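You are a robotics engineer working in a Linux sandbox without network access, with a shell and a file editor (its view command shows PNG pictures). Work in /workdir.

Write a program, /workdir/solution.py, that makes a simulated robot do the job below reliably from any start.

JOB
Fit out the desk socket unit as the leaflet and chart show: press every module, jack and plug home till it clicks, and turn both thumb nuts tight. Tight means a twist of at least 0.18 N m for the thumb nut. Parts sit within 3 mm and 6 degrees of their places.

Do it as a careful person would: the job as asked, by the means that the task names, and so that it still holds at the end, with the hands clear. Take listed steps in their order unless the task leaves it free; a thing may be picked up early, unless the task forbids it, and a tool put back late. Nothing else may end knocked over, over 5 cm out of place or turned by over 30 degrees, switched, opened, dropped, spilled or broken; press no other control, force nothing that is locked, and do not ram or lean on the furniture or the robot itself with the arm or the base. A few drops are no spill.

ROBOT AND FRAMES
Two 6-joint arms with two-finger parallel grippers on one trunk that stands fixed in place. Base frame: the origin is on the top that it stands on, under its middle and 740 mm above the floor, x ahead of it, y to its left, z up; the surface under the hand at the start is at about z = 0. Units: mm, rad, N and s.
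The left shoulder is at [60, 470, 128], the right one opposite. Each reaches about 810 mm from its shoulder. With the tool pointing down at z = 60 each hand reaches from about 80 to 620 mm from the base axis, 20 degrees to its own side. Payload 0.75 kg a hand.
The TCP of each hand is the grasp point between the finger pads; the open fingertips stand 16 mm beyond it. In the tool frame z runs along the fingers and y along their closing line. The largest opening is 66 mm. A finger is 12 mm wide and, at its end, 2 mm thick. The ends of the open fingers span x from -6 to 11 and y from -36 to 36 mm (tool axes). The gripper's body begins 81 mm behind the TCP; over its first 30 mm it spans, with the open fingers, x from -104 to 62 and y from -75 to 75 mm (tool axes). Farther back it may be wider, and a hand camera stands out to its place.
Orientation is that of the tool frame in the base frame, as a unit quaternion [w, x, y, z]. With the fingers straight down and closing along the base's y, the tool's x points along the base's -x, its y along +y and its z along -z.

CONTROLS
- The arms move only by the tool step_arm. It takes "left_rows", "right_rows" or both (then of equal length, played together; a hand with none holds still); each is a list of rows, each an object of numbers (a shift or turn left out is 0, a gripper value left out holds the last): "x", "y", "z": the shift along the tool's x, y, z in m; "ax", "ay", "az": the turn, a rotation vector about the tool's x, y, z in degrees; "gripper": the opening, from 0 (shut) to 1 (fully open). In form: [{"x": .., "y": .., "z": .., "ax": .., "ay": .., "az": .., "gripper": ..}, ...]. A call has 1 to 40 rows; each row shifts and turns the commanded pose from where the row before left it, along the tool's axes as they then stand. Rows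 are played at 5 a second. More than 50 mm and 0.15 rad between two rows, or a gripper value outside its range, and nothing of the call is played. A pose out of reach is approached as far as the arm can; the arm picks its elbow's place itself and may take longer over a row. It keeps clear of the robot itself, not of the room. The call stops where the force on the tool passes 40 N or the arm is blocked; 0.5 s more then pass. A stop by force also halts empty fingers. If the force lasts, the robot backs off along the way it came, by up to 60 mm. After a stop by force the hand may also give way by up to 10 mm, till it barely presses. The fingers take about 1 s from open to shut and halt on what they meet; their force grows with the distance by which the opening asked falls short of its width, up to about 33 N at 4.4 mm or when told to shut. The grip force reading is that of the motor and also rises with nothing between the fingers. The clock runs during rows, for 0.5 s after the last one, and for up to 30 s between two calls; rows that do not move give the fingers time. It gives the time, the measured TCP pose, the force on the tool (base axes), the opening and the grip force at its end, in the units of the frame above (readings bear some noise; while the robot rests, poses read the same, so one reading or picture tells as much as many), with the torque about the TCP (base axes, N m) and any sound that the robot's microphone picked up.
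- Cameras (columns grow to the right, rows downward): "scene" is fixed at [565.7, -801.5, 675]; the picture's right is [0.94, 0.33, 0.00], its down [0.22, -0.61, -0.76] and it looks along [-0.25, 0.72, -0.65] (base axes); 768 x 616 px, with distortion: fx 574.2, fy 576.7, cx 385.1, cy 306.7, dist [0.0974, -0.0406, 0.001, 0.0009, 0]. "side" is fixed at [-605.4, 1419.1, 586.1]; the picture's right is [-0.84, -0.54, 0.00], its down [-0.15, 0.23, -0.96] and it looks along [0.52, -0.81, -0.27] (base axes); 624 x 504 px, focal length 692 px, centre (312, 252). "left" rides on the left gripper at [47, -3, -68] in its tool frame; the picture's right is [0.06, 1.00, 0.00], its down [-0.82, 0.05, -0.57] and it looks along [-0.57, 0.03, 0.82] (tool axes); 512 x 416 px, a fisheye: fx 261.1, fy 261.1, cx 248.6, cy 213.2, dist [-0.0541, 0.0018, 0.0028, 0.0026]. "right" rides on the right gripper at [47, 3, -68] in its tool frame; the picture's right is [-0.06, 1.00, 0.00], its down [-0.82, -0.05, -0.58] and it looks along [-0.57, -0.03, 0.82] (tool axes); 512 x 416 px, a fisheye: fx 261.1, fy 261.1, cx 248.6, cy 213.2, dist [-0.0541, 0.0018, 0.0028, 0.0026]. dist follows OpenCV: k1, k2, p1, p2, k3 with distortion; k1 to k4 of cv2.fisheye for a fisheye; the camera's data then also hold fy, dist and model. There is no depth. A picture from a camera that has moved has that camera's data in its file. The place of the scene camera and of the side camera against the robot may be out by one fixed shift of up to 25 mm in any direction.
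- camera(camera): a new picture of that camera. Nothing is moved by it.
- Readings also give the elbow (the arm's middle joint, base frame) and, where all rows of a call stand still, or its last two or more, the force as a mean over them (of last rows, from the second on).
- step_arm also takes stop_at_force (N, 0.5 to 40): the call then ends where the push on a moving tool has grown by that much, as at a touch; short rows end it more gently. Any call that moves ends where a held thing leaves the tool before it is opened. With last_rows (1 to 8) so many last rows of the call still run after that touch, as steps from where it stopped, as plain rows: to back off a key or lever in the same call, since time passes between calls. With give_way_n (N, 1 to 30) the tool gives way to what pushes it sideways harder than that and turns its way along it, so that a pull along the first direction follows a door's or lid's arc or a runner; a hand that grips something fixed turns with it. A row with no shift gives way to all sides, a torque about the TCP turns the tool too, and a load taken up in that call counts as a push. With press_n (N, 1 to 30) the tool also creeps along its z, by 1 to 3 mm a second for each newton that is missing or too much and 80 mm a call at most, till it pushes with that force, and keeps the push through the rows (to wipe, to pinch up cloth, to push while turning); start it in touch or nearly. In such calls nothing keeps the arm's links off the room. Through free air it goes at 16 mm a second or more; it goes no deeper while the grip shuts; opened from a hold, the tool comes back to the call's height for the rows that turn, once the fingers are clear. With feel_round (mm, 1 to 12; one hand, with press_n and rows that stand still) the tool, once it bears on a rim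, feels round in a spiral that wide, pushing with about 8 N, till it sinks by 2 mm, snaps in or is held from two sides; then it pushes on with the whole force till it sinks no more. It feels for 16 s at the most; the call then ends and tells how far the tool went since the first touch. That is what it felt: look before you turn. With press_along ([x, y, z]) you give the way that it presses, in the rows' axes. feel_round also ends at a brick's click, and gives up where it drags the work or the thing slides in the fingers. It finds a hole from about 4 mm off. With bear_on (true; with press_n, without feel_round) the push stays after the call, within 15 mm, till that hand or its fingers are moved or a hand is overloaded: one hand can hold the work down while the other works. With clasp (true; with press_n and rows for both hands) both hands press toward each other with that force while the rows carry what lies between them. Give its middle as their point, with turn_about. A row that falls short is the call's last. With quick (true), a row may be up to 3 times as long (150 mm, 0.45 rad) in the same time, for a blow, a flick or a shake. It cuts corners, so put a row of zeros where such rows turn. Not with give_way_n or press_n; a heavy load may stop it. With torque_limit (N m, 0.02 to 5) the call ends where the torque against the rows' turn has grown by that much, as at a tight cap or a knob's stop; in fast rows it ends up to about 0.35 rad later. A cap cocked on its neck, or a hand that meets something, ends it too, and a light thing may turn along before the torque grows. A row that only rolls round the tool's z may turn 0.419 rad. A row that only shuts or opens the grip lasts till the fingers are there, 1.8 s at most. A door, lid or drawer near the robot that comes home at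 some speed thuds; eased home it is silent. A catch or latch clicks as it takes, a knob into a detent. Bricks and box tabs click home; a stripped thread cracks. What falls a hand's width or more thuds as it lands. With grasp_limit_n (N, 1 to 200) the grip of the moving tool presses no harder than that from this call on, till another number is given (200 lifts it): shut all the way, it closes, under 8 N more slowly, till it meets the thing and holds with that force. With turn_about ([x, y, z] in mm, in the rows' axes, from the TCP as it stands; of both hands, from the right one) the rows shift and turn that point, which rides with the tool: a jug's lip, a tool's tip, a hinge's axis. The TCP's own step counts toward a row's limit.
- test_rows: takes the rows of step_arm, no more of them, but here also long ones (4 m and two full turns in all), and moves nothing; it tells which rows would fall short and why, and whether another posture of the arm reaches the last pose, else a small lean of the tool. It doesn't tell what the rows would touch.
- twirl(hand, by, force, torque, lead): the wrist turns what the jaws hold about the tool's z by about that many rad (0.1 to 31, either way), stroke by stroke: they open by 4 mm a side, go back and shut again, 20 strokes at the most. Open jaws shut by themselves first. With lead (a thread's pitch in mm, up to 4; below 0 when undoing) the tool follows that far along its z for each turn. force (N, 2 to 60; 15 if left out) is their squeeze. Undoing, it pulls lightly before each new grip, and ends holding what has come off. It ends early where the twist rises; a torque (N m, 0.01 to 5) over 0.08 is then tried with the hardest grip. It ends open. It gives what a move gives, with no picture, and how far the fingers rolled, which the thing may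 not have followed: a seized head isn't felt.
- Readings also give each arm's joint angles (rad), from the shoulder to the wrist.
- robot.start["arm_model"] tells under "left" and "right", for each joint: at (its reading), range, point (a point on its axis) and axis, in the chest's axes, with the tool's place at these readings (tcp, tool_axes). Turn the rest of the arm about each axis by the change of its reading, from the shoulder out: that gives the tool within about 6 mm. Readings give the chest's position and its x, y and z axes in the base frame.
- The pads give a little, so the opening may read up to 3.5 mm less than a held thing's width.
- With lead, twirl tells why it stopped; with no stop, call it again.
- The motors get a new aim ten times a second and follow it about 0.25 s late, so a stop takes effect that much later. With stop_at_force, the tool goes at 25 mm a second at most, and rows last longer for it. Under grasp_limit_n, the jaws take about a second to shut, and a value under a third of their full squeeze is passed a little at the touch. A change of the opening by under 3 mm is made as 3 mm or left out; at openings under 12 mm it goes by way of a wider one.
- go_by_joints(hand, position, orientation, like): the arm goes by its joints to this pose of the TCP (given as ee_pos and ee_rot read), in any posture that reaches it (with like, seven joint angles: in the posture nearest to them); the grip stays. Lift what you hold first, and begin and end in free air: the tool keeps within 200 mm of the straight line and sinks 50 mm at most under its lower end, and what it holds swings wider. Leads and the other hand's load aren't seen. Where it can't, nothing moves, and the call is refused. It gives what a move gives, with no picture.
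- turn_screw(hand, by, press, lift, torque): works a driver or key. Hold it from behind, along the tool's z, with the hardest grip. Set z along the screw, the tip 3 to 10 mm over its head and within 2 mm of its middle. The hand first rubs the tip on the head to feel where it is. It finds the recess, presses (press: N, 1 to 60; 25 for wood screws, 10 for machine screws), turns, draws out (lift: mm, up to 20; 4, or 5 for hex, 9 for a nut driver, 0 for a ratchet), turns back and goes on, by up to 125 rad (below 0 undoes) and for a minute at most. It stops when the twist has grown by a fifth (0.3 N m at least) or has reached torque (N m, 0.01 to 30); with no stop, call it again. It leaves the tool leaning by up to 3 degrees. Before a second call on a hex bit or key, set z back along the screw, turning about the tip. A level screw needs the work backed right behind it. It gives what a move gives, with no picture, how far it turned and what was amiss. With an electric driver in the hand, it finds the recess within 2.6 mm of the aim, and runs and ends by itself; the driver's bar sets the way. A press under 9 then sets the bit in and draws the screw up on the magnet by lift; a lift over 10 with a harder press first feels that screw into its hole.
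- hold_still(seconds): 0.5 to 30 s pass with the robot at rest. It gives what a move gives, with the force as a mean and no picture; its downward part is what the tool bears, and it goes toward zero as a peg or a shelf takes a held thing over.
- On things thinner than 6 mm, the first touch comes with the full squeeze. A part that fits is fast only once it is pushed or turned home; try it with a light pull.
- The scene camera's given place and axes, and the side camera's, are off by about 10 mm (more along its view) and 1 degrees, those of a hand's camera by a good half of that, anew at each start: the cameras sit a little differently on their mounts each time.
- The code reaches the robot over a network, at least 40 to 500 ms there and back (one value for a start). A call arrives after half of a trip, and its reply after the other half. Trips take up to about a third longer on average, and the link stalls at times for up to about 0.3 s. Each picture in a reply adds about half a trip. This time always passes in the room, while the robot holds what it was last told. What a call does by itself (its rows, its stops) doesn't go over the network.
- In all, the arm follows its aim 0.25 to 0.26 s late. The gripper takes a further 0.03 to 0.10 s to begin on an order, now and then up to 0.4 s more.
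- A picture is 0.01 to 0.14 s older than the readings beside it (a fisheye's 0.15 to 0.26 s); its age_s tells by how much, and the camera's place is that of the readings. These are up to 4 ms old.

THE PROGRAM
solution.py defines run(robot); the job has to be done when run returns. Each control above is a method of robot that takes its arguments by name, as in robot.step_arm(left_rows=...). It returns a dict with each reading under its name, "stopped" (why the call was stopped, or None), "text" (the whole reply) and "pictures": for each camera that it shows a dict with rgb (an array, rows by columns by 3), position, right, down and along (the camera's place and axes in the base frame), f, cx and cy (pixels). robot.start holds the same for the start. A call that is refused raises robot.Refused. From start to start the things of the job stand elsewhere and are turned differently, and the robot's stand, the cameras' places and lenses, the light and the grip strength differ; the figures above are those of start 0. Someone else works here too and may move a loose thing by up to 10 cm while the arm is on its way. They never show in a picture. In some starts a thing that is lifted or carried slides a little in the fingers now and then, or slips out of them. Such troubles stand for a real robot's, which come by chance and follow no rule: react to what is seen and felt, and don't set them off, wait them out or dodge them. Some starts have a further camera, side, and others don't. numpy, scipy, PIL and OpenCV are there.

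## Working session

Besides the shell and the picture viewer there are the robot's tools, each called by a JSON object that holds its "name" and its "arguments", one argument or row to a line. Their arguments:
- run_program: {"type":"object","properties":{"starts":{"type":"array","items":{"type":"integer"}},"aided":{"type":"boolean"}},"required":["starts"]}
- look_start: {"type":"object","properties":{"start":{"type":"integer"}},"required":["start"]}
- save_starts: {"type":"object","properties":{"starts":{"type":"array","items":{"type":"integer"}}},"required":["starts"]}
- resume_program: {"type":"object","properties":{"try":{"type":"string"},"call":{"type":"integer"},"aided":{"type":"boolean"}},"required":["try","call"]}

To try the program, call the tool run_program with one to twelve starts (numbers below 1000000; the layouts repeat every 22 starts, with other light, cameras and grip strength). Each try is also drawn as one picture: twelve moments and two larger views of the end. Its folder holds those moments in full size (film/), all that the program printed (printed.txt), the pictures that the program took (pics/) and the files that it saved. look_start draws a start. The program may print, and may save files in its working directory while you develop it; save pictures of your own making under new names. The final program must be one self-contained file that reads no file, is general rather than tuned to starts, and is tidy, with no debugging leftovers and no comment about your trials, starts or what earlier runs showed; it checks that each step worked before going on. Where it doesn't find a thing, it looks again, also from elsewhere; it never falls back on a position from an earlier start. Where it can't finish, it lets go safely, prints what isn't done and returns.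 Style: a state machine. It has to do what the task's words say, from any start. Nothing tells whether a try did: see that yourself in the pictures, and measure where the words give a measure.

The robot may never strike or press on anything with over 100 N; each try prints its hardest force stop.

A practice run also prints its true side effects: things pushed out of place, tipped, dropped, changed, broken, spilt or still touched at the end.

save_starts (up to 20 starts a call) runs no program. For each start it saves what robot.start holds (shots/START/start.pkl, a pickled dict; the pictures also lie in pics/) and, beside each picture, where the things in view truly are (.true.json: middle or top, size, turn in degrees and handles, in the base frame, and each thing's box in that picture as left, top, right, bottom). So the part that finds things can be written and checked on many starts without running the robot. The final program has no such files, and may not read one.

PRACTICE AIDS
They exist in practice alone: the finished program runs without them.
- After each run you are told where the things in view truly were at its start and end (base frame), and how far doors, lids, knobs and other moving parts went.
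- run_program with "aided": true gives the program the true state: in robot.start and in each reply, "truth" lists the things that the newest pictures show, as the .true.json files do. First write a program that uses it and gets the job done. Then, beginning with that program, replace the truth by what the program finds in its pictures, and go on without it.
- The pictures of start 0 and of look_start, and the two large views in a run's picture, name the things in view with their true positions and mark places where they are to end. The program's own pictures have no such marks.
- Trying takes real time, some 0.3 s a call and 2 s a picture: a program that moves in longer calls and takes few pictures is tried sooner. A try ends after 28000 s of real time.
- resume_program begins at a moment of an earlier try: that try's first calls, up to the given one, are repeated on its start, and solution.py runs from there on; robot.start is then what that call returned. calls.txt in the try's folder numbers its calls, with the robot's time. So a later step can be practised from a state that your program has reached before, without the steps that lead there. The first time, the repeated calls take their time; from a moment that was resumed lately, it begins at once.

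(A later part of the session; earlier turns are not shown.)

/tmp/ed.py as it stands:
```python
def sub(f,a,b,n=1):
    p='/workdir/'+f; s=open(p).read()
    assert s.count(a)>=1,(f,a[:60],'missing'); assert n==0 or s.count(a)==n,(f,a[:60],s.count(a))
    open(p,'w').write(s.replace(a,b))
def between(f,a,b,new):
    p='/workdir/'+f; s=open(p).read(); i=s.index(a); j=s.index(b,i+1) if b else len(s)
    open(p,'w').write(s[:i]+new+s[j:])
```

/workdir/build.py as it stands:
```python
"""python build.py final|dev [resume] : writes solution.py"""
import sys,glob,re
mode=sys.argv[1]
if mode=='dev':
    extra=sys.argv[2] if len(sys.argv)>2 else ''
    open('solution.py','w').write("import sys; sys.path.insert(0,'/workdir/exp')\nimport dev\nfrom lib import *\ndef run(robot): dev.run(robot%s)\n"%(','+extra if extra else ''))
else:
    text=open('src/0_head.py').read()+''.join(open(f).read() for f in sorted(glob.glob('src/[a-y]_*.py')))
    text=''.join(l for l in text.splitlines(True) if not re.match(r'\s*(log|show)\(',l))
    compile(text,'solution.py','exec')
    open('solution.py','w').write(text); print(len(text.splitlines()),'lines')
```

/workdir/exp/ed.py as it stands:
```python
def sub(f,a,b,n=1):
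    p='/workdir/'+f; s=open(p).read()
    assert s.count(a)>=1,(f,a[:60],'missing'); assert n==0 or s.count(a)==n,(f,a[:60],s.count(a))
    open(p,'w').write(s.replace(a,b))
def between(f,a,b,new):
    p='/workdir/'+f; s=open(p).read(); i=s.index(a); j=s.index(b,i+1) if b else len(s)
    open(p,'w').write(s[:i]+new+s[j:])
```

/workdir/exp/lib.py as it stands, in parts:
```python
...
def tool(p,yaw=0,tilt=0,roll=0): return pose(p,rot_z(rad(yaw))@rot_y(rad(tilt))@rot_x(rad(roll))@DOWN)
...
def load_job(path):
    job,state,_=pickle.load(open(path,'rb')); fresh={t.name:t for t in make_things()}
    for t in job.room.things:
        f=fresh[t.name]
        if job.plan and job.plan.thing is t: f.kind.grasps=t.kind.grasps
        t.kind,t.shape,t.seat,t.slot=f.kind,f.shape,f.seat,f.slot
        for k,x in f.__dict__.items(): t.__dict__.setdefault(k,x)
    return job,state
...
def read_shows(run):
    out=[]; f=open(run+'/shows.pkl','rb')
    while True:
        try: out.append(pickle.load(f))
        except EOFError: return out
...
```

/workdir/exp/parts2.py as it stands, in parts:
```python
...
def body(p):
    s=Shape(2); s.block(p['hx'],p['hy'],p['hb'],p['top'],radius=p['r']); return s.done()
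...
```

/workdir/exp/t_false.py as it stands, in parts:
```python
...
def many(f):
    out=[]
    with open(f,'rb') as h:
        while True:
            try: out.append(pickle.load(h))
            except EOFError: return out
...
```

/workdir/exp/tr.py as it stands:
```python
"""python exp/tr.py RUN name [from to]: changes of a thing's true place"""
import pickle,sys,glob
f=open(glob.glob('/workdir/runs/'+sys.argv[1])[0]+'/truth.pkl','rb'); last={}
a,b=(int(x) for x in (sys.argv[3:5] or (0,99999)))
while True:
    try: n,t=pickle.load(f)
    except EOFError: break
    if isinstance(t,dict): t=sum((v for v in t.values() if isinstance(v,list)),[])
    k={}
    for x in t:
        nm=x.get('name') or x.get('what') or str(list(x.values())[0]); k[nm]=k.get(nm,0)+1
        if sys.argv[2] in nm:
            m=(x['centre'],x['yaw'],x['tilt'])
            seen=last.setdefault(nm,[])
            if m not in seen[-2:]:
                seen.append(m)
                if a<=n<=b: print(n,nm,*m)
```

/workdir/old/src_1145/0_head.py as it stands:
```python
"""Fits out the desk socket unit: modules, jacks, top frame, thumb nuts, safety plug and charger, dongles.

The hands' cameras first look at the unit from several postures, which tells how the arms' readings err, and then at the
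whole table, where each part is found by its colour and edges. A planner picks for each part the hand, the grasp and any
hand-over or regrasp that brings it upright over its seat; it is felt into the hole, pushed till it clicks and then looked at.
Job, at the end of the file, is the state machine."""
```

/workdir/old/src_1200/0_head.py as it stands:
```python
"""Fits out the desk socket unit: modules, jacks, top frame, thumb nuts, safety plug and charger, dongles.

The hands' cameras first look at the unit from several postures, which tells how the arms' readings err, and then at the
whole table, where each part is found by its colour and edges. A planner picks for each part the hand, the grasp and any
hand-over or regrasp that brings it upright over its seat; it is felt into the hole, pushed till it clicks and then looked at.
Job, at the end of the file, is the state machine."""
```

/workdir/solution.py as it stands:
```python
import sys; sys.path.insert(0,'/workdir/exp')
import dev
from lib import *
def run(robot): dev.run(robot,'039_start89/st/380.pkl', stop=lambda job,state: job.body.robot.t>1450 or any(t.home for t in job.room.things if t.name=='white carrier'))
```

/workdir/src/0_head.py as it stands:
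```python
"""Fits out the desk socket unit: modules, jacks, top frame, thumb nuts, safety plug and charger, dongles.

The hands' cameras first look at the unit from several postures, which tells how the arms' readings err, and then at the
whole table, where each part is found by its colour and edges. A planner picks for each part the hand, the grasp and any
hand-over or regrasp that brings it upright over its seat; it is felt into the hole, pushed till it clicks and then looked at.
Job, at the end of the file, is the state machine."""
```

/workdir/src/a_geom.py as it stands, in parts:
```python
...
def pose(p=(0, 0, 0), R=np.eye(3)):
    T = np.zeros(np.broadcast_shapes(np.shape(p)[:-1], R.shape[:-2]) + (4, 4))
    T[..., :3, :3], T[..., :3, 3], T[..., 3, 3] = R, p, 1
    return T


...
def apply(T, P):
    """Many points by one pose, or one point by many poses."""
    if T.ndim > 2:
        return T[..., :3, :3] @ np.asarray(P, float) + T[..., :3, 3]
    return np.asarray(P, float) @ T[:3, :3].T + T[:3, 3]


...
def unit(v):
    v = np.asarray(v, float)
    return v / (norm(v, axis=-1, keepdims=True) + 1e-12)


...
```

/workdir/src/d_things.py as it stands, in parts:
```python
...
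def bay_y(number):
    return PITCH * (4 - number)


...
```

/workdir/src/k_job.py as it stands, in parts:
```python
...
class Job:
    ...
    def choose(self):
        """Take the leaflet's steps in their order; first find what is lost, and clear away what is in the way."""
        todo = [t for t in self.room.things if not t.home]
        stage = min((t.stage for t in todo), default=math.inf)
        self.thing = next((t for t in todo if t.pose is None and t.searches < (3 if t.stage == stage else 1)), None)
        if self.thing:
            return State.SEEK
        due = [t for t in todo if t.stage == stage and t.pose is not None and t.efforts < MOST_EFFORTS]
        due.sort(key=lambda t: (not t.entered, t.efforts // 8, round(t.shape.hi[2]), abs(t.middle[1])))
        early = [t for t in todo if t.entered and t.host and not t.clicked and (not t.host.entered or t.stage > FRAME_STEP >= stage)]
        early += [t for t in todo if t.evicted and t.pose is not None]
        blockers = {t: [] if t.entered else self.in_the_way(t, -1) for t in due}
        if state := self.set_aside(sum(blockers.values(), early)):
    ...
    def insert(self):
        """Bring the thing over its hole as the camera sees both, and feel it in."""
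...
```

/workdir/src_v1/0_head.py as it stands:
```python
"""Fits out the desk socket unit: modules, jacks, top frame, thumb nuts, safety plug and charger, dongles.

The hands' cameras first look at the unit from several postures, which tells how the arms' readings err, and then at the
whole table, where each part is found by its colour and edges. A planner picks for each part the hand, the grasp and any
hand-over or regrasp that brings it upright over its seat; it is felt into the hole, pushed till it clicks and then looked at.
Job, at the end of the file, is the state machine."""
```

```bash
cd /workdir && python exp/tr.py 041_start89 receiver 410 582 | awk '{printf "%s:%s%s%s/%s ", $1,$4,$5,$6,$7}'; echo; cat > exp/t_wedge.py <<'EOF'
import sys; sys.path.insert(0,'/workdir/exp')
from lib import *
from t_false import many
for run,a,b in (('034_start1',101,105),('038_start67',192,196),('039_start89',123,127),('041_start89',524,528),('041_start89',558,562)):
    R='/workdir/runs/'+run; states=sorted((int(f.split('/')[-1][:-4]),f) for f in glob.glob(R+'/st/*.pkl')); job,_=load_job([f for k,f in states if k<=a][-1])
    s=[s for s in read_shows(R) if s['tag']=='lying' and s['n']<=a][-1]; v=s['view']; U=inv(job.room.unit@pose((0,bay_y(6),0)))
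    E=v['T']@inv(v['tool']@job.body.arms[v['hand']].geometry.eye)
    th=[t for t in job.room.things if t.name=='receiver'][0]; T=U@s['T']
    print(run,'thing mid',apply(T,th.shape.middle).round(1),'axis',T[:3,2].round(2))
    for m in many(R+'/moves.pkl'):
        if 'q1' in m and a<=m['n']<=b:
            X=U@E@job.body.arms[m['hand']].geometry.tool(m['q1']); print('   ',m['n'],'tip',apply(X,TIP).round(1),'x',X[:3,0].round(3),'z',X[:3,2].round(3),np.round(m['force'],1),m['o'])
EOF
python exp/t_wedge.py
```

```text
413:[351.0,-98.0,8.0]/90.0 424:[351.0,-97.0,8.0]/90.0 425:[351.0,-107.0,8.0]/90.0 443:[350.0,-110.0,8.0]/90.0 445:[350.0,-111.0,8.0]/90.0 446:[350.0,-112.0,8.0]/90.0 449:[350.0,-113.0,8.0]/90.0 462:[351.0,-110.0,8.0]/92.0 465:[350.0,-111.0,8.0]/92.0 466:[349.0,-111.0,8.0]/92.0 467:[349.0,-109.0,8.0]/92.0 480:[350.0,-108.0,8.0]/91.0 481:[348.0,-111.0,8.0]/91.0 482:[348.0,-111.0,8.0]/90.0 483:[349.0,-111.0,8.0]/91.0 497:[350.0,-110.0,8.0]/90.0 499:[350.0,-111.0,8.0]/90.0 500:[350.0,-112.0,8.0]/90.0 513:[351.0,-110.0,8.0]/90.0 514:[350.0,-111.0,8.0]/90.0 515:[349.0,-111.0,8.0]/90.0 516:[349.0,-111.0,8.0]/89.0 526:[351.0,-105.0,8.0]/89.0 527:[351.0,-105.0,8.0]/89.0 546:[351.0,-109.0,8.0]/91.0 547:[351.0,-110.0,8.0]/91.0 560:[351.0,-106.0,8.0]/90.0 577:[351.0,-105.0,8.0]/90.0 578:[351.0,-109.0,8.0]/90.0 579:[351.0,-110.0,8.0]/91.0 580:[351.0,-112.0,8.0]/91.0 581:[351.0,-113.0,8.0]/91.0 
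034_start1 thing mid [ 6.1 -0.6  8.2] axis [ 1.   -0.01 -0.  ]
    101 tip [-8.9  0.3 11.7] x [-1.   -0.01 -0.01] z [ 0.01  0.   -1.  ] [-3.1 -5.7  7.3] {}
    102 tip [-7.6  0.3 10.1] x [-1.   -0.    0.01] z [-0.01 -0.   -1.  ] [-6.8 -8.5 12.3] {}
    103 tip [-7.   1.3  8.2] x [-1.    0.01  0.  ] z [-0.  0. -1.] [-1.2 -2.6  7. ] {'grasp_limit_n': 7}
    105 tip [-7.4  1.7  8.3] x [-1.    0.01  0.  ] z [-0.  0. -1.] [-0.2  1.2 -0.5] {'grasp_limit_n': 200}
038_start67 thing mid [ 5.6 -1.7  9. ] axis [ 1.   -0.02  0.03]
    192 tip [-7.6 -0.3 12.1] x [-1.    0.01 -0.04] z [ 0.04 -0.01 -1.  ] [-0.5 -1.1  6.5] {}
    193 tip [-7.5 -0.4 11.4] x [-1.    0.01 -0.04] z [ 0.04 -0.01 -1.  ] [-2.6 -3.1  4.5] {}
    194 tip [-7.4  0.2  9.7] x [-1.    0.02 -0.04] z [ 0.04 -0.01 -1.  ] [0.4 1.2 2.1] {'grasp_limit_n': 7}
    196 tip [-7.6 -0.   9.9] x [-1.    0.02 -0.04] z [ 0.04 -0.01 -1.  ] [ 0.8 -0.7 -0.3] {'grasp_limit_n': 200}
039_start89 thing mid [5.6 5.4 8.4] axis [1.   0.01 0.07]
    123 tip [-6.5  3.8 12.2] x [-1.   -0.02 -0.07] z [ 0.07  0.11 -0.99] [-5.2 -8.9  8.2] {}
    124 tip [-5.6  3.7 11.5] x [-1.   -0.02 -0.07] z [ 0.07  0.11 -0.99] [ -7.8 -11.5  14.6] {}
    125 tip [-4.2  6.2 12. ] x [-1.   -0.   -0.07] z [ 0.07  0.12 -0.99] [-2.5 -5.9 10.9] {'grasp_limit_n': 7}
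    127 tip [-3.4  7.2 12.7] x [-1.    0.   -0.08] z [ 0.08  0.12 -0.99] [ 1.5  1.9 -0.5] {'grasp_limit_n': 200}
041_start89 thing mid [ 4.6 -0.5  7.7] axis [ 1.   -0.01 -0.  ]
    524 tip [-7.  -0.1 17.2] x [-1.    0.   -0.01] z [ 0.01  0.01 -1.  ] [-4.9 -6.6 14.3] {}
    525 tip [-6.8  0.3 16.6] x [-1.    0.   -0.01] z [ 0.01  0.01 -1.  ] [-5.1 -9.7 18.8] {}
    526 tip [-4.6  1.1 12.6] x [-1.    0.02 -0.01] z [ 0.01  0.02 -1.  ] [-0.6 -1.8 11.1] {'grasp_limit_n': 7}
    528 tip [-4.2  1.6 13. ] x [-1.    0.02 -0.02] z [ 0.02  0.02 -1.  ] [0.6 0.6 0.8] {'grasp_limit_n': 200}
041_start89 thing mid [7.9 0.7 9.8] axis [1.   0.03 0.  ]
    558 tip [-3.5  0.  17.4] x [1.   0.02 0.01] z [ 0.01  0.01 -1.  ] [-5.7 -8.8 11.4] {}
    559 tip [-3.   0.3 16.8] x [1.   0.02 0.01] z [ 0.01  0.01 -1.  ] [ -6.5 -11.4  15.3] {}
    560 tip [-2.1  2.  12.6] x [1.   0.02 0.01] z [ 0.01  0.01 -1.  ] [-0.4 -1.5  8.4] {'grasp_limit_n': 7}
    562 tip [-1.7  2.7 12.8] x [1.   0.02 0.01] z [ 0.01  0.01 -1.  ] [0.5 0.7 0.3] {'grasp_limit_n': 200}
```

```bash
cd /workdir && python - <<'EOF'
import sys; sys.path.insert(0,'exp')
from ed import *
sub('src/k_job.py',"t.searches < (3 if t.stage == stage else 1)","t.searches < (3 if t.stage == stage or t.evicted else 1)")
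EOF
for a in "91 944 953" "92 966 992" "94 978 987"; do set -- $a; W=130 ./lg 039_start$1 $2 $3 'touch|place|host|CHOOSE|seek|RECOVER|SEEK|APPROACH|TAKE|TROUBLE' | awk '{$1=$1};1' | tail -16; python exp/tr.py 039_start$1 receiver 0 $3 | tail -4 | awk '{printf "%s:%s%s%s/%s ", $1,$4,$5,$6,$7}'; echo; done
```

```text
944 seated 0.72 0.61 [0.3 -0.1 1.5 0.7 -0.6 0.5]
945 pick 5.0 left site 4.0 11.5 open 27.5 tilt 15 skew 0 [166.9 218.4 3.9]
947 lying 0.75 0.52 [-0.6 0.4 -0.0 0.0 0.1 1.0]
947 pick 4.9 left site 4.0 11.5 open 27.5 tilt 15 skew 0 [166.5 218.7 3.9]
950 lying 0.74 0.51 [-0.2 0.2 -0.0 0.1 0.1 0.2]
951 reached [0.4 0.7 -0.2] [-0.1 0.2 0.2]
952 shut 14.8 11.5 [0.3 1.2 -0.5]
1:[158.0,216.0,4.0]/-26.0 952:[158.0,216.0,4.0]/-25.0 
968 lying 0.82 0.62 [0.8 1.8 -0.0 -0.1 0.1 -0.6]
968 pick 7.4 right site 1.8 11.5 open 27.5 tilt 0 skew 0 [217.8 -292.3 3.9]
971 lying 0.73 0.46 [0.6 0.4 -0.0 -0.1 0.1 -0.4]
972 reached [-1.1 -0.2 -0.6] [0.5 0.4 -0.7]
973 shut 15.0 11.5 [1.7 0.9 0.1]
980 pick 9.3 right site 1.8 11.5 open 27.5 tilt 0 skew 0 [217.7 -294.3 3.7]
982 lying 0.81 0.64 [1.0 1.8 -0.0 -0.1 0.1 -0.8]
982 pick 8.9 right site 1.8 11.5 open 27.5 tilt 1 skew 0 [218.8 -292.7 3.6]
985 lying 0.75 0.49 [0.7 0.5 0.1 -0.2 0.2 0.5]
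986 reached [0.1 -0.0 -0.1] [-1.0 -1.3 -0.7]
987 shut 13.9 11.5 [-0.8 0.2 0.9]
1:[220.0,-292.0,4.0]/131.0 973:[221.0,-292.0,4.0]/132.0 988:[222.0,-292.0,4.0]/132.0 
979 pick 5.6 right site 4.0 11.5 open 20.5 tilt 15 skew 0 [280.2 -0.2 4.0]
981 lying 0.68 0.32 [-0.5 -0.1 -0.1 -0.0 -0.0 0.7]
981 pick 5.4 right site 4.0 11.5 open 20.5 tilt 15 skew 0 [279.5 -0.3 3.9]
984 lying 0.70 0.36 [0.2 -0.2 -0.1 -0.0 -0.0 -0.4]
985 reached [0.5 -0.6 -0.2] [-0.5 -1.9 -1.4]
986 shut 14.8 11.5 [0.1 2.6 -0.5]
972:[279.0,-4.0,54.0]/180.0 975:[279.0,-4.0,12.0]/-180.0 976:[280.0,-3.0,4.0]/180.0 986:[280.0,-3.0,4.0]/179.0 
```

```bash
cd /workdir && python build.py final && python -c "import solution" && grep -n "log(\|show(\|open(\|truth\|pickle" solution.py | head; rm -rf old/src_1400; cp -r src old/src_1400 && cp solution.py old/solution_1400.py
```

```text
2933 lines
```

{"name": "run_program", "arguments": {
  "starts": [100,101,102,103,104,105,106,107,108,109,110,111]
}}

```text
start 100: the program crashed; ended at 927 s after 374 calls; force stops 0; side effects: none; picture: runs/042_start100/film.png
truly, at the start (base frame, mm): top frame middle [445.0, -15.0, 17.0], turned -90.0 degrees; switch module middle [85.0, -245.0, 24.0], turned 37.0 degrees; socket module middle [247.0, 336.0, 21.0], turned 155.0 degrees; socket module middle [226.0, -381.0, 21.0], turned -103.0 degrees; charging module middle [386.0, 340.0, 21.0], turned -156.0 degrees; jack carrier middle [371.0, -366.0, 21.0], turned -102.0 degrees; jack carrier middle [134.0, 214.0, 21.0], turned 94.0 degrees; blank module middle [456.0, 427.0, 21.0], turned 16.0 degrees; network jack middle [198.0, 93.0, 9.0], turned -28.0 degrees; video jack middle [140.0, 87.0, 9.0], turned -169.0 degrees; network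 jack middle [379.0, 250.0, 9.0], turned -50.0 degrees; audio jack middle [305.0, 184.0, 9.0], turned -9.0 degrees; memory stick middle [235.0, 5.0, 40.0], turned -90.0 degrees; receiver dongle middle [330.0, -247.0, 5.0], turned -42.0 degrees; video dongle middle [235.0, -95.0, 50.0], turned -90.0 degrees; phone charger middle [126.0, -73.0, 12.0], turned 123.0 degrees
truly, at the end (base frame, mm): top frame middle [445.0, -15.0, 17.0], turned -90.0 degrees; switch module middle [345.0, 129.0, 32.0], turned -90.0 degrees; socket module middle [345.0, 81.0, 29.0], turned 90.0 degrees; socket module middle [345.0, 33.0, 29.0], turned 90.0 degrees; charging module middle [345.0, -15.0, 29.0], turned 90.0 degrees; jack carrier middle [345.0, -63.0, 29.0], turned -90.0 degrees; jack carrier middle [345.0, -111.0, 29.0], turned 90.0 degrees; blank module middle [345.0, -159.0, 29.0], turned 90.0 degrees; network jack middle [127.0, 73.0, 9.0], turned -27.0 degrees; video jack middle [356.0, -63.0, 48.0], turned -90.0 degrees; network jack middle [379.0, 250.0, 9.0], turned -50.0 degrees; audio jack middle [305.0, 184.0, 9.0], turned -9.0 degrees; memory stick middle [235.0, 5.0, 40.0], turned -90.0 degrees; receiver dongle middle [330.0, -247.0, 5.0], turned -42.0 degrees; video dongle middle [235.0, -95.0, 50.0], turned -90.0 degrees; phone charger middle [126.0, -73.0, 12.0], turned 123.0 degrees
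Traceback (most recent call last):
  File "solution.py", line 2933, in run
    Job(robot).run()
    ~~~~~~~~~~~~~~^^
  File "solution.py", line 2316, in run
    state = getattr(self, state.name.lower())()
  File "solution.py", line 2467, in approach
    self.body.sight_lying(self.body.look(self.arm), self.thing, 7.5)
    ~~~~~~~~~~~~~~~~~~~~~^^^^^^^^^^^^^^^^^^^^^^^^^^^^^^^^^^^^^^^^^^^
  File "solution.py", line 1980, in sight_lying
    thing.empty_places += [thing.middle] * (thing.merit < SURE)
                          ~~~~~~~~~~~~~~~^~~~~~~~~~~~~~~~~~~~~~
TypeError: can't multiply sequence by non-int of type 'numpy.bool'

start 101: the program ran to its end; ended at 3158 s after 1178 calls; force stops 0; side effects: none; picture: runs/042_start101/film.png
truly, at the start (base frame, mm): top frame middle [445.0, -15.0, 17.0], turned -90.0 degrees; switch module middle [422.0, -379.0, 24.0], turned -48.0 degrees; socket module middle [396.0, 249.0, 21.0], turned -48.0 degrees; socket module middle [315.0, -316.0, 21.0], turned -137.0 degrees; charging module middle [42.0, 163.0, 21.0], turned -129.0 degrees; jack carrier middle [151.0, -194.0, 21.0], turned -169.0 degrees; jack carrier middle [236.0, 313.0, 21.0], turned -165.0 degrees; blank module middle [378.0, 457.0, 21.0], turned 36.0 degrees; network jack middle [249.0, 374.0, 9.0], turned 134.0 degrees; video jack middle [420.0, 338.0, 9.0], turned -65.0 degrees; network jack middle [159.0, -107.0, 9.0], turned -145.0 degrees; audio jack middle [299.0, 141.0, 9.0], turned 9.0 degrees; memory stick middle [235.0, 5.0, 40.0], turned -90.0 degrees; receiver dongle middle [372.0, -242.0, 4.0], turned -6.0 degrees; video dongle middle [235.0, -95.0, 50.0], turned -90.0 degrees; phone charger middle [85.0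, -87.0, 12.0], turned 139.0 degrees
truly, at the end (base frame, mm): top frame middle [345.0, -15.0, 43.0], turned -90.0 degrees; switch module middle [345.0, 129.0, 32.0], turned -90.0 degrees; socket module middle [345.0, 81.0, 29.0], turned -90.0 degrees; socket module middle [345.0, 33.0, 29.0], turned 90.0 degrees; charging module middle [345.0, -15.0, 29.0], turned -90.0 degrees; jack carrier middle [345.0, -63.0, 29.0], turned -90.0 degrees; jack carrier middle [345.0, -111.0, 29.0], turned -90.0 degrees; blank module middle [345.0, -159.0, 29.0], turned -90.0 degrees; network jack middle [356.0, -111.0, 47.0], turned -90.0 degrees; video jack middle [357.0, -63.0, 47.0], turned -90.0 degrees; network jack middle [333.0, -111.0, 47.0], turned 90.0 degrees; audio jack middle [334.0, -63.0, 47.0], turned 90.0 degrees; memory stick middle [357.0, -15.0, 66.0], turned -90.0 degrees; receiver dongle middle [334.0, -15.0, 57.0], turned -91.0 degrees; video dongle middle [356.0, -63.0, 87.0], turned -91.0 degrees; phone charger middle [345.0, 81.0, 63.0], turned -90.0 degrees
Every part has clicked home and both thumb nuts are tight.

start 102: the program ran to its end; ended at 3074 s after 1271 calls; force stops 0; side effects: none; picture: runs/042_start102/film.png
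truly, at the start (base frame, mm): top frame middle [445.0, -15.0, 17.0], turned -90.0 degrees; switch module middle [303.0, -496.0, 24.0], turned -64.0 degrees; socket module middle [391.0, 333.0, 21.0], turned -116.0 degrees; socket module middle [93.0, -290.0, 21.0], turned 73.0 degrees; charging module middle [71.0, 181.0, 21.0], turned -129.0 degrees; jack carrier middle [483.0, -293.0, 21.0], turned -91.0 degrees; jack carrier middle [315.0, 279.0, 21.0], turned -6.0 degrees; blank module middle [261.0, 375.0, 21.0], turned 128.0 degrees; network jack middle [457.0, 275.0, 9.0], turned 54.0 degrees; video jack middle [509.0, 62.0, 9.0], turned -89.0 degrees; network jack middle [146.0, 205.0, 9.0], turned 157.0 degrees; audio jack middle [298.0, 29.0, 9.0], turned -83.0 degrees; memory stick middle [235.0, 5.0, 40.0], turned -90.0 degrees; receiver dongle middle [174.0, -269.0, 4.0], turned 97.0 degrees; video dongle middle [235.0, -95.0, 50.0], turned -90.0 degrees; phone charger middle [172.0, -131.0, 12.0], turned -7.0 degrees
truly, at the end (base frame, mm): top frame middle [345.0, -14.0, 43.0], turned -90.0 degrees; switch module middle [345.0, 129.0, 32.0], turned -90.0 degrees; socket module middle [345.0, 81.0, 29.0], turned 90.0 degrees; socket module middle [345.0, 33.0, 29.0], turned 90.0 degrees; charging module middle [345.0, -15.0, 29.0], turned -90.0 degrees; jack carrier middle [345.0, -63.0, 29.0], turned -90.0 degrees; jack carrier middle [345.0, -111.0, 29.0], turned -90.0 degrees; blank module middle [345.0, -159.0, 29.0], turned -90.0 degrees; network jack middle [357.0, -111.0, 47.0], turned 90.0 degrees; video jack middle [357.0, -63.0, 47.0], turned -90.0 degrees; network jack middle [334.0, -111.0, 47.0], turned -90.0 degrees; audio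 jack middle [334.0, -63.0, 47.0], turned -90.0 degrees; memory stick middle [356.0, -15.0, 66.0], turned 92.0 degrees; receiver dongle middle [334.0, -15.0, 57.0], turned 91.0 degrees; video dongle middle [357.0, -63.0, 87.0], turned -90.0 degrees; phone charger middle [345.0, 82.0, 63.0], turned 90.0 degrees
Every part has clicked home and both thumb nuts are tight.

start 103: the program crashed; ended at 348 s after 143 calls; force stops 0; side effects: none; picture: runs/042_start103/film.png
truly, at the start (base frame, mm): top frame middle [445.0, -65.0, 17.0], turned -90.0 degrees; switch module middle [193.0, -542.0, 24.0], turned -16.0 degrees; socket module middle [99.0, 16.0, 21.0], turned -129.0 degrees; socket module middle [301.0, -392.0, 21.0], turned -8.0 degrees; charging module middle [415.0, 252.0, 21.0], turned 61.0 degrees; jack carrier middle [401.0, -373.0, 21.0], turned -2.0 degrees; jack carrier middle [300.0, 185.0, 21.0], turned -33.0 degrees; blank module middle [296.0, 267.0, 21.0], turned 120.0 degrees; network jack middle [289.0, 343.0, 9.0], turned -149.0 degrees; video jack middle [430.0, 190.0, 9.0], turned 45.0 degrees; network jack middle [171.0, 92.0, 9.0], turned 28.0 degrees; audio jack middle [391.0, 60.0, 9.0], turned -172.0 degrees; memory stick middle [235.0, -45.0, 40.0], turned -90.0 degrees; receiver dongle middle [395.0, -218.0, 4.0], turned 1.0 degrees; video dongle middle [235.0, -145.0, 50.0], turned -90.0 degrees; phone charger middle [314.0, -506.0, 12.0], turned -62.0 degrees
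truly, at the end (base frame, mm): top frame middle [445.0, -65.0, 17.0], turned -90.0 degrees; switch module middle [193.0, -542.0, 24.0], turned -16.0 degrees; socket module middle [345.0, 31.0, 29.0], turned 90.0 degrees; socket module middle [301.0, -392.0, 21.0], turned -8.0 degrees; charging module middle [467.0, 275.0, 21.0], turned 60.0 degrees; jack carrier middle [401.0, -373.0, 21.0], turned -2.0 degrees; jack carrier middle [345.0, -161.0, 29.0], turned -90.0 degrees; blank module middle [296.0, 267.0, 21.0], turned 120.0 degrees; network jack middle [289.0, 343.0, 9.0], turned -149.0 degrees; video jack middle [430.0, 190.0, 9.0], turned 45.0 degrees; network jack middle [171.0, 92.0, 9.0], turned 28.0 degrees; audio jack middle [391.0, 60.0, 9.0], turned -172.0 degrees; memory stick middle [235.0, -45.0, 40.0], turned -90.0 degrees; receiver dongle middle [395.0, -218.0, 4.0], turned 1.0 degrees; video dongle middle [235.0, -145.0, 50.0], turned -90.0 degrees; phone charger middle [314.0, -506.0, 12.0], turned -62.0 degrees
Traceback (most recent call last):
  File "solution.py", line 2933, in run
    Job(robot).run()
    ~~~~~~~~~~~~~~^^
  File "solution.py", line 2316, in run
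    state = getattr(self, state.name.lower())()
  File "solution.py", line 2467, in approach
    self.body.sight_lying(self.body.look(self.arm), self.thing, 7.5)
    ~~~~~~~~~~~~~~~~~~~~~^^^^^^^^^^^^^^^^^^^^^^^^^^^^^^^^^^^^^^^^^^^
  File "solution.py", line 1980, in sight_lying
    thing.empty_places += [thing.middle] * (thing.merit < SURE)
                          ~~~~~~~~~~~~~~~^~~~~~~~~~~~~~~~~~~~~~
TypeError: can't multiply sequence by non-int of type 'numpy.bool'

start 104: the program crashed; ended at 1334 s after 548 calls; force stops 0; side effects: none; picture: runs/042_start104/film.png
truly, at the start (base frame, mm): top frame middle [395.0, 35.0, 17.0], turned -90.0 degrees; switch module middle [45.0, -121.0, 24.0], turned 76.0 degrees; socket module middle [261.0, 482.0, 21.0], turned 140.0 degrees; socket module middle [131.0, -287.0, 21.0], turned -150.0 degrees; charging module middle [248.0, 360.0, 21.0], turned 19.0 degrees; jack carrier middle [235.0, -350.0, 21.0], turned -178.0 degrees; jack carrier middle [360.0, 410.0, 21.0], turned -120.0 degrees; blank module middle [72.0, 304.0, 21.0], turned -164.0 degrees; network jack middle [108.0, 97.0, 9.0], turned 156.0 degrees; video jack middle [251.0, 287.0, 9.0], turned -83.0 degrees; network jack middle [106.0, 14.0, 9.0], turned 112.0 degrees; audio jack middle [315.0, 301.0, 9.0], turned -167.0 degrees; memory stick middle [185.0, 55.0, 40.0], turned -90.0 degrees; receiver dongle middle [152.0, 189.0, 4.0], turned 21.0 degrees; video dongle middle [185.0, -45.0, 50.0], turned -90.0 degrees; phone charger middle [242.0, 25.0, 12.0], turned 173.0 degrees
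truly, at the end (base frame, mm): top frame middle [395.0, 35.0, 17.0], turned -90.0 degrees; switch module middle [295.0, 179.0, 32.0], turned -90.0 degrees; socket module middle [295.0, 131.0, 29.0], turned 90.0 degrees; socket module middle [295.0, 83.0, 29.0], turned 90.0 degrees; charging module middle [295.0, 35.0, 29.0], turned -90.0 degrees; jack carrier middle [295.0, -13.0, 29.0], turned 90.0 degrees; jack carrier middle [295.0, -61.0, 29.0], turned -90.0 degrees; blank module middle [295.0, -109.0, 29.0], turned -180.0 degrees; network jack middle [108.0, 97.0, 9.0], turned 156.0 degrees; video jack middle [224.0, 247.0, 9.0], turned -80.0 degrees; network jack middle [184.0, 261.0, 21.0], turned -90.0 degrees; audio jack middle [329.0, 303.0, 9.0], turned -172.0 degrees; memory stick middle [185.0, 55.0, 40.0], turned -90.0 degrees; receiver dongle middle [152.0, 189.0, 4.0], turned 21.0 degrees; video dongle middle [185.0, -45.0, 50.0], turned -90.0 degrees; phone charger middle [242.0, 25.0, 12.0], turned 173.0 degrees
Traceback (most recent call last):
  File "solution.py", line 2933, in run
    Job(robot).run()
    ~~~~~~~~~~~~~~^^
  File "solution.py", line 2316, in run
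    state = getattr(self, state.name.lower())()
  File "solution.py", line 2467, in approach
    self.body.sight_lying(self.body.look(self.arm), self.thing, 7.5)
    ~~~~~~~~~~~~~~~~~~~~~^^^^^^^^^^^^^^^^^^^^^^^^^^^^^^^^^^^^^^^^^^^
  File "solution.py", line 1980, in sight_lying
    thing.empty_places += [thing.middle] * (thing.merit < SURE)
                          ~~~~~~~~~~~~~~~^~~~~~~~~~~~~~~~~~~~~~
TypeError: can't multiply sequence by non-int of type 'numpy.bool'

start 105: the program crashed; ended at 1637 s after 758 calls; force stops 0; side effects: none; picture: runs/042_start105/film.png
truly, at the start (base frame, mm): top frame middle [445.0, -15.0, 17.0], turned -90.0 degrees; switch module middle [125.0, 46.0, 24.0], turned 24.0 degrees; socket module middle [217.0, 429.0, 21.0], turned -175.0 degrees; socket module middle [34.0, -98.0, 21.0], turned 20.0 degrees; charging module middle [406.0, 245.0, 21.0], turned -68.0 degrees; jack carrier middle [272.0, -454.0, 21.0], turned -138.0 degrees; jack carrier middle [146.0, 147.0, 21.0], turned -154.0 degrees; blank module middle [426.0, 325.0, 21.0], turned 155.0 degrees; network jack middle [156.0, 260.0, 9.0], turned -138.0 degrees; video jack middle [389.0, 175.0, 9.0], turned -7.0 degrees; network jack middle [76.0, 256.0, 9.0], turned -78.0 degrees; audio jack middle [279.0, 244.0, 9.0], turned 30.0 degrees; memory stick middle [235.0, 5.0, 40.0], turned -90.0 degrees; receiver dongle middle [268.0, -7.0, 4.0], turned 34.0 degrees; video dongle middle [235.0, -95.0, 50.0], turned -90.0 degrees; phone charger middle [281.0, -80.0, 12.0], turned 179.0 degrees
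truly, at the end (base frame, mm): top frame middle [345.0, -14.0, 43.0], turned -90.0 degrees; switch module middle [345.0, 129.0, 32.0], turned -90.0 degrees; socket module middle [345.0, 81.0, 29.0], turned -90.0 degrees; socket module middle [345.0, 33.0, 29.0], turned 90.0 degrees; charging module middle [345.0, -15.0, 29.0], turned -90.0 degrees; jack carrier middle [345.0, -63.0, 29.0], turned -90.0 degrees; jack carrier middle [345.0, -111.0, 29.0], turned -90.0 degrees; blank module middle [345.0, -159.0, 29.0], turned -180.0 degrees; network jack middle [356.0, -111.0, 47.0], turned -90.0 degrees; video jack middle [356.0, -63.0, 47.0], turned 90.0 degrees; network jack middle [334.0, -111.0, 47.0], turned -90.0 degrees; audio jack middle [333.0, -63.0, 47.0], turned 90.0 degrees; memory stick middle [235.0, 7.0, 40.0], turned 90.0 degrees; receiver dongle middle [268.0, -7.0, 4.0], turned 34.0 degrees; video dongle middle [235.0, -95.0, 50.0], turned -90.0 degrees; phone charger middle [281.0, -80.0, 12.0], turned 179.0 degrees
Traceback (most recent call last):
  File "solution.py", line 2933, in run
    Job(robot).run()
    ~~~~~~~~~~~~~~^^
  File "solution.py", line 2316, in run
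    state = getattr(self, state.name.lower())()
  File "solution.py", line 2467, in approach
    self.body.sight_lying(self.body.look(self.arm), self.thing, 7.5)
    ~~~~~~~~~~~~~~~~~~~~~^^^^^^^^^^^^^^^^^^^^^^^^^^^^^^^^^^^^^^^^^^^
  File "solution.py", line 1980, in sight_lying
    thing.empty_places += [thing.middle] * (thing.merit < SURE)
                          ~~~~~~~~~~~~~~~^~~~~~~~~~~~~~~~~~~~~~
TypeError: can't multiply sequence by non-int of type 'numpy.bool'

start 106: the program crashed; ended at 262 s after 112 calls; force stops 0; side effects: none; picture: runs/042_start106/film.png
truly, at the start (base frame, mm): top frame middle [445.0, -15.0, 17.0], turned -90.0 degrees; switch module middle [379.0, -412.0, 24.0], turned -62.0 degrees; socket module middle [226.0, 316.0, 21.0], turned -4.0 degrees; socket module middle [499.0, -315.0, 21.0], turned -79.0 degrees; charging module middle [330.0, 282.0, 21.0], turned 44.0 degrees; jack carrier middle [135.0, -189.0, 21.0], turned 105.0 degrees; jack carrier middle [169.0, 43.0, 21.0], turned -131.0 degrees; blank module middle [433.0, 291.0, 21.0], turned 56.0 degrees; network jack middle [150.0, -94.0, 9.0], turned 102.0 degrees; video jack middle [387.0, 174.0, 9.0], turned 6.0 degrees; network jack middle [152.0, 264.0, 9.0], turned 93.0 degrees; audio jack middle [318.0, -238.0, 9.0], turned -100.0 degrees; memory stick middle [235.0, 5.0, 40.0], turned -90.0 degrees; receiver dongle middle [286.0, -3.0, 4.0], turned 57.0 degrees; video dongle middle [235.0, -95.0, 50.0], turned -90.0 degrees; phone charger middle [282.0, -350.0, 12.0], turned -107.0 degrees
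truly, at the end (base frame, mm): top frame middle [445.0, -15.0, 17.0], turned -90.0 degrees; switch module middle [379.0, -412.0, 24.0], turned -62.0 degrees; socket module middle [226.0, 316.0, 21.0], turned -4.0 degrees; socket module middle [499.0, -315.0, 21.0], turned -79.0 degrees; charging module middle [385.0, 326.0, 21.0], turned 42.0 degrees; jack carrier middle [345.0, -63.0, 29.0], turned 90.0 degrees; jack carrier middle [345.0, -111.0, 29.0], turned 90.0 degrees; blank module middle [433.0, 291.0, 21.0], turned 56.0 degrees; network jack middle [150.0, -94.0, 9.0], turned 102.0 degrees; video jack middle [387.0, 174.0, 9.0], turned 6.0 degrees; network jack middle [152.0, 264.0, 9.0], turned 93.0 degrees; audio jack middle [318.0, -238.0, 9.0], turned -100.0 degrees; memory stick middle [235.0, 5.0, 40.0], turned -90.0 degrees; receiver dongle middle [286.0, -3.0, 4.0], turned 57.0 degrees; video dongle middle [235.0, -95.0, 50.0], turned -90.0 degrees; phone charger middle [282.0, -350.0, 12.0], turned -107.0 degrees
Traceback (most recent call last):
  File "solution.py", line 2933, in run
    Job(robot).run()
    ~~~~~~~~~~~~~~^^
  File "solution.py", line 2316, in run
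    state = getattr(self, state.name.lower())()
  File "solution.py", line 2499, in take
    error = body.sight_lying(body.look(arm), thing, 3)
  File "solution.py", line 1980, in sight_lying
    thing.empty_places += [thing.middle] * (thing.merit < SURE)
                          ~~~~~~~~~~~~~~~^~~~~~~~~~~~~~~~~~~~~~
TypeError: can't multiply sequence by non-int of type 'numpy.bool'

start 107: the program ran to its end; ended at 2296 s after 1006 calls; force stops 0; side effects: none; picture: runs/042_start107/film.png
truly, at the start (base frame, mm): top frame middle [445.0, -15.0, 17.0], turned -90.0 degrees; switch module middle [209.0, -433.0, 24.0], turned -150.0 degrees; socket module middle [112.0, 60.0, 21.0], turned -110.0 degrees; socket module middle [361.0, -364.0, 21.0], turned -87.0 degrees; charging module middle [181.0, 192.0, 21.0], turned -82.0 degrees; jack carrier middle [300.0, -436.0, 21.0], turned 149.0 degrees; jack carrier middle [273.0, 282.0, 21.0], turned 101.0 degrees; blank module middle [401.0, 363.0, 21.0], turned 19.0 degrees; network jack middle [275.0, -10.0, 9.0], turned 63.0 degrees; video jack middle [171.0, 320.0, 9.0], turned -15.0 degrees; network jack middle [158.0, -106.0, 9.0], turned 161.0 degrees; audio jack middle [268.0, 350.0, 9.0], turned 22.0 degrees; memory stick middle [235.0, 5.0, 40.0], turned -90.0 degrees; receiver dongle middle [488.0, -248.0, 4.0], turned -63.0 degrees; video dongle middle [235.0, -95.0, 50.0], turned -90.0 degrees; phone charger middle [193.0, 96.0, 12.0], turned -9.0 degrees
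truly, at the end (base frame, mm): top frame middle [345.0, -15.0, 43.0], turned -90.0 degrees; switch module middle [345.0, 129.0, 32.0], turned 90.0 degrees; socket module middle [345.0, 81.0, 29.0], turned 90.0 degrees; socket module middle [345.0, 33.0, 29.0], turned -90.0 degrees; charging module middle [345.0, -15.0, 29.0], turned -90.0 degrees; jack carrier middle [345.0, -63.0, 29.0], turned -90.0 degrees; jack carrier middle [345.0, -111.0, 29.0], turned -90.0 degrees; blank module middle [345.0, -159.0, 29.0], turned 90.0 degrees; network jack middle [357.0, -111.0, 47.0], turned 90.0 degrees; video jack middle [357.0, -63.0, 47.0], turned -90.0 degrees; network jack middle [334.0, -111.0, 47.0], turned 90.0 degrees; audio jack middle [334.0, -63.0, 47.0], turned 90.0 degrees; memory stick middle [356.0, -15.0, 66.0], turned 89.0 degrees; receiver dongle middle [334.0, -16.0, 57.0], turned -91.0 degrees; video dongle middle [357.0, -63.0, 88.0], turned -89.0 degrees; phone charger middle [345.0, 81.0, 63.0], turned -90.0 degrees
Every part has clicked home and both thumb nuts are tight.

start 108: the program ran to its end; ended at 2334 s after 922 calls; force stops 1, the hardest at 40 N; side effects: sk orange on the floor; picture: runs/042_start108/film.png
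truly, at the start (base frame, mm): top frame middle [445.0, -15.0, 17.0], turned -90.0 degrees; switch module middle [275.0, -150.0, 24.0], turned 86.0 degrees; socket module middle [156.0, 203.0, 21.0], turned -164.0 degrees; socket module middle [386.0, -274.0, 21.0], turned 25.0 degrees; charging module middle [381.0, 309.0, 21.0], turned -80.0 degrees; jack carrier middle [303.0, -466.0, 21.0], turned 144.0 degrees; jack carrier middle [481.0, 265.0, 21.0], turned 23.0 degrees; blank module middle [417.0, 385.0, 21.0], turned 126.0 degrees; network jack middle [266.0, 402.0, 9.0], turned -39.0 degrees; video jack middle [203.0, -11.0, 9.0], turned 155.0 degrees; network jack middle [266.0, 94.0, 9.0], turned 147.0 degrees; audio jack middle [277.0, 257.0, 9.0], turned 112.0 degrees; memory stick middle [235.0, 5.0, 40.0], turned -90.0 degrees; receiver dongle middle [161.0, 3.0, 4.0], turned -131.0 degrees; video dongle middle [235.0, -95.0, 50.0], turned -90.0 degrees; phone charger middle [139.0, 83.0, 12.0], turned -60.0 degrees
truly, at the end (base frame, mm): top frame middle [445.0, -15.0, 17.0], turned -90.0 degrees; switch module middle [345.0, 129.0, 32.0], turned 90.0 degrees; socket module middle [345.0, 81.0, 29.0], turned -90.0 degrees; socket module middle [345.0, 33.0, 29.0], turned -90.0 degrees; charging module middle [345.0, -15.0, 29.0], turned -90.0 degrees; jack carrier middle [345.0, -63.0, 29.0], turned -90.0 degrees; jack carrier middle [345.0, -111.0, 29.0], turned -90.0 degrees; blank module middle [345.0, -159.0, 29.0], turned 90.0 degrees; network jack middle [357.0, -111.0, 47.0], turned -90.0 degrees; video jack middle [356.0, -63.0, 47.0], turned 90.0 degrees; network jack middle [-663.0, 1363.0, -731.0], turned -139.0 degrees; audio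 jack middle [334.0, -63.0, 47.0], turned 90.0 degrees; memory stick middle [235.0, 5.0, 40.0], turned -93.0 degrees; receiver dongle middle [161.0, 3.0, 4.0], turned -131.0 degrees; video dongle middle [235.0, -95.0, 50.0], turned -90.0 degrees; phone charger middle [139.0, 83.0, 12.0], turned -60.0 degrees
Not done: orange jack, top frame, left thumb nut, right thumb nut, safety plug, charger, receiver, memory stick, video dongle

start 109: the program ran to its end; ended at 2590 s after 1130 calls; force stops 0; side effects: none; picture: runs/042_start109/film.png
truly, at the start (base frame, mm): top frame middle [395.0, 35.0, 17.0], turned -90.0 degrees; switch module middle [246.0, -412.0, 24.0], turned -90.0 degrees; socket module middle [88.0, 319.0, 21.0], turned 54.0 degrees; socket module middle [7.0, -305.0, 21.0], turned 167.0 degrees; charging module middle [320.0, 339.0, 21.0], turned -39.0 degrees; jack carrier middle [104.0, -169.0, 21.0], turned -171.0 degrees; jack carrier middle [192.0, 398.0, 21.0], turned -110.0 degrees; blank module middle [276.0, 414.0, 21.0], turned 2.0 degrees; network jack middle [284.0, 271.0, 9.0], turned -105.0 degrees; video jack middle [192.0, 323.0, 9.0], turned 159.0 degrees; network jack middle [122.0, -84.0, 9.0], turned -98.0 degrees; audio jack middle [323.0, 254.0, 9.0], turned 111.0 degrees; memory stick middle [185.0, 55.0, 40.0], turned -90.0 degrees; receiver dongle middle [130.0, 113.0, 4.0], turned -98.0 degrees; video dongle middle [185.0, -45.0, 50.0], turned -90.0 degrees; phone charger middle [352.0, -317.0, 12.0], turned -102.0 degrees
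truly, at the end (base frame, mm): top frame middle [296.0, 35.0, 43.0], turned -90.0 degrees; switch module middle [295.0, 179.0, 32.0], turned 90.0 degrees; socket module middle [295.0, 131.0, 29.0], turned 90.0 degrees; socket module middle [295.0, 83.0, 29.0], turned -90.0 degrees; charging module middle [295.0, 35.0, 29.0], turned -90.0 degrees; jack carrier middle [295.0, -13.0, 29.0], turned -90.0 degrees; jack carrier middle [295.0, -61.0, 29.0], turned -90.0 degrees; blank module middle [295.0, -109.0, 29.0], turned 90.0 degrees; network jack middle [306.0, -61.0, 47.0], turned 90.0 degrees; video jack middle [307.0, -13.0, 47.0], turned -90.0 degrees; network jack middle [283.0, -61.0, 47.0], turned 90.0 degrees; audio jack middle [284.0, -13.0, 47.0], turned 90.0 degrees; memory stick middle [306.0, 36.0, 66.0], turned -90.0 degrees; receiver dongle middle [283.0, 35.0, 57.0], turned -89.0 degrees; video dongle middle [306.0, -13.0, 87.0], turned 91.0 degrees; phone charger middle [295.0, 131.0, 63.0], turned 90.0 degrees
Every part has clicked home and both thumb nuts are tight.

start 110: the program ran to its end; ended at 9738 s after 3475 calls; force stops 0; side effects: none; picture: runs/042_start110/film.png
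truly, at the start (base frame, mm): top frame middle [445.0, -15.0, 17.0], turned -90.0 degrees; switch module middle [444.0, -270.0, 24.0], turned -92.0 degrees; socket module middle [434.0, 233.0, 21.0], turned 162.0 degrees; socket module middle [465.0, -457.0, 21.0], turned 51.0 degrees; charging module middle [72.0, 151.0, 21.0], turned -139.0 degrees; jack carrier middle [453.0, -371.0, 21.0], turned -135.0 degrees; jack carrier middle [415.0, 333.0, 21.0], turned 125.0 degrees; blank module middle [103.0, 253.0, 21.0], turned -152.0 degrees; network jack middle [339.0, 371.0, 9.0], turned 66.0 degrees; video jack middle [292.0, 197.0, 9.0], turned 101.0 degrees; network jack middle [198.0, 174.0, 9.0], turned 64.0 degrees; audio jack middle [142.0, -95.0, 9.0], turned -145.0 degrees; memory stick middle [235.0, 5.0, 40.0], turned -90.0 degrees; receiver dongle middle [284.0, -248.0, 4.0], turned 116.0 degrees; video dongle middle [235.0, -95.0, 50.0], turned -90.0 degrees; phone charger middle [323.0, -351.0, 12.0], turned 32.0 degrees
truly, at the end (base frame, mm): top frame middle [445.0, -15.0, 17.0], turned -90.0 degrees; switch module middle [345.0, 129.0, 32.0], turned 90.0 degrees; socket module middle [345.0, 81.0, 29.0], turned 90.0 degrees; socket module middle [345.0, 33.0, 29.0], turned 90.0 degrees; charging module middle [345.0, -15.0, 29.0], turned -90.0 degrees; jack carrier middle [345.0, -63.0, 29.0], turned -90.0 degrees; jack carrier middle [345.0, -111.0, 29.0], turned -90.0 degrees; blank module middle [345.0, -159.0, 29.0], turned 90.0 degrees; network jack middle [357.0, -111.0, 47.0], turned -90.0 degrees; video jack middle [357.0, -63.0, 47.0], turned 90.0 degrees; network jack middle [334.0, -111.0, 47.0], turned 90.0 degrees; audio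 jack middle [235.0, 110.0, 21.0], turned -90.0 degrees; memory stick middle [236.0, 3.0, 40.0], turned 90.0 degrees; receiver dongle middle [284.0, -248.0, 4.0], turned 116.0 degrees; video dongle middle [235.0, -95.0, 50.0], turned -90.0 degrees; phone charger middle [323.0, -351.0, 12.0], turned 32.0 degrees
Not done: green jack, top frame, left thumb nut, right thumb nut, safety plug, charger, receiver, memory stick, video dongle

start 111: the program ran to its end; ended at 3181 s after 1370 calls; force stops 0; side effects: none; picture: runs/042_start111/film.png
truly, at the start (base frame, mm): top frame middle [445.0, -15.0, 17.0], turned -90.0 degrees; switch module middle [256.0, -467.0, 24.0], turned -109.0 degrees; socket module middle [293.0, 339.0, 21.0], turned 134.0 degrees; socket module middle [353.0, -507.0, 21.0], turned -53.0 degrees; charging module middle [428.0, 439.0, 21.0], turned 77.0 degrees; jack carrier middle [276.0, -346.0, 21.0], turned -108.0 degrees; jack carrier middle [327.0, 461.0, 21.0], turned 166.0 degrees; blank module middle [423.0, 232.0, 21.0], turned -6.0 degrees; network jack middle [177.0, 63.0, 9.0], turned 136.0 degrees; video jack middle [277.0, -36.0, 9.0], turned 76.0 degrees; network jack middle [272.0, 150.0, 9.0], turned 83.0 degrees; audio jack middle [118.0, 223.0, 9.0], turned -25.0 degrees; memory stick middle [235.0, 5.0, 40.0], turned -90.0 degrees; receiver dongle middle [347.0, -101.0, 8.0], turned 92.0 degrees; video dongle middle [235.0, -95.0, 50.0], turned -90.0 degrees; phone charger middle [432.0, -380.0, 12.0], turned 113.0 degrees
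truly, at the end (base frame, mm): top frame middle [345.0, -15.0, 43.0], turned -90.0 degrees; switch module middle [345.0, 129.0, 32.0], turned 91.0 degrees; socket module middle [345.0, 81.0, 29.0], turned -90.0 degrees; socket module middle [345.0, 33.0, 29.0], turned -90.0 degrees; charging module middle [345.0, -15.0, 29.0], turned -90.0 degrees; jack carrier middle [345.0, -63.0, 29.0], turned -90.0 degrees; jack carrier middle [345.0, -111.0, 29.0], turned -90.0 degrees; blank module middle [345.0, -159.0, 29.0], turned -90.0 degrees; network jack middle [357.0, -111.0, 47.0], turned -91.0 degrees; video jack middle [357.0, -63.0, 47.0], turned -90.0 degrees; network jack middle [334.0, -111.0, 47.0], turned 90.0 degrees; audio jack middle [334.0, -63.0, 47.0], turned -90.0 degrees; memory stick middle [356.0, -15.0, 66.0], turned 90.0 degrees; receiver dongle middle [333.0, -15.0, 56.0], turned 89.0 degrees; video dongle middle [356.0, -63.0, 87.0], turned -89.0 degrees; phone charger middle [345.0, 81.0, 63.0], turned 90.0 degrees
Every part has clicked home and both thumb nuts are tight.
```

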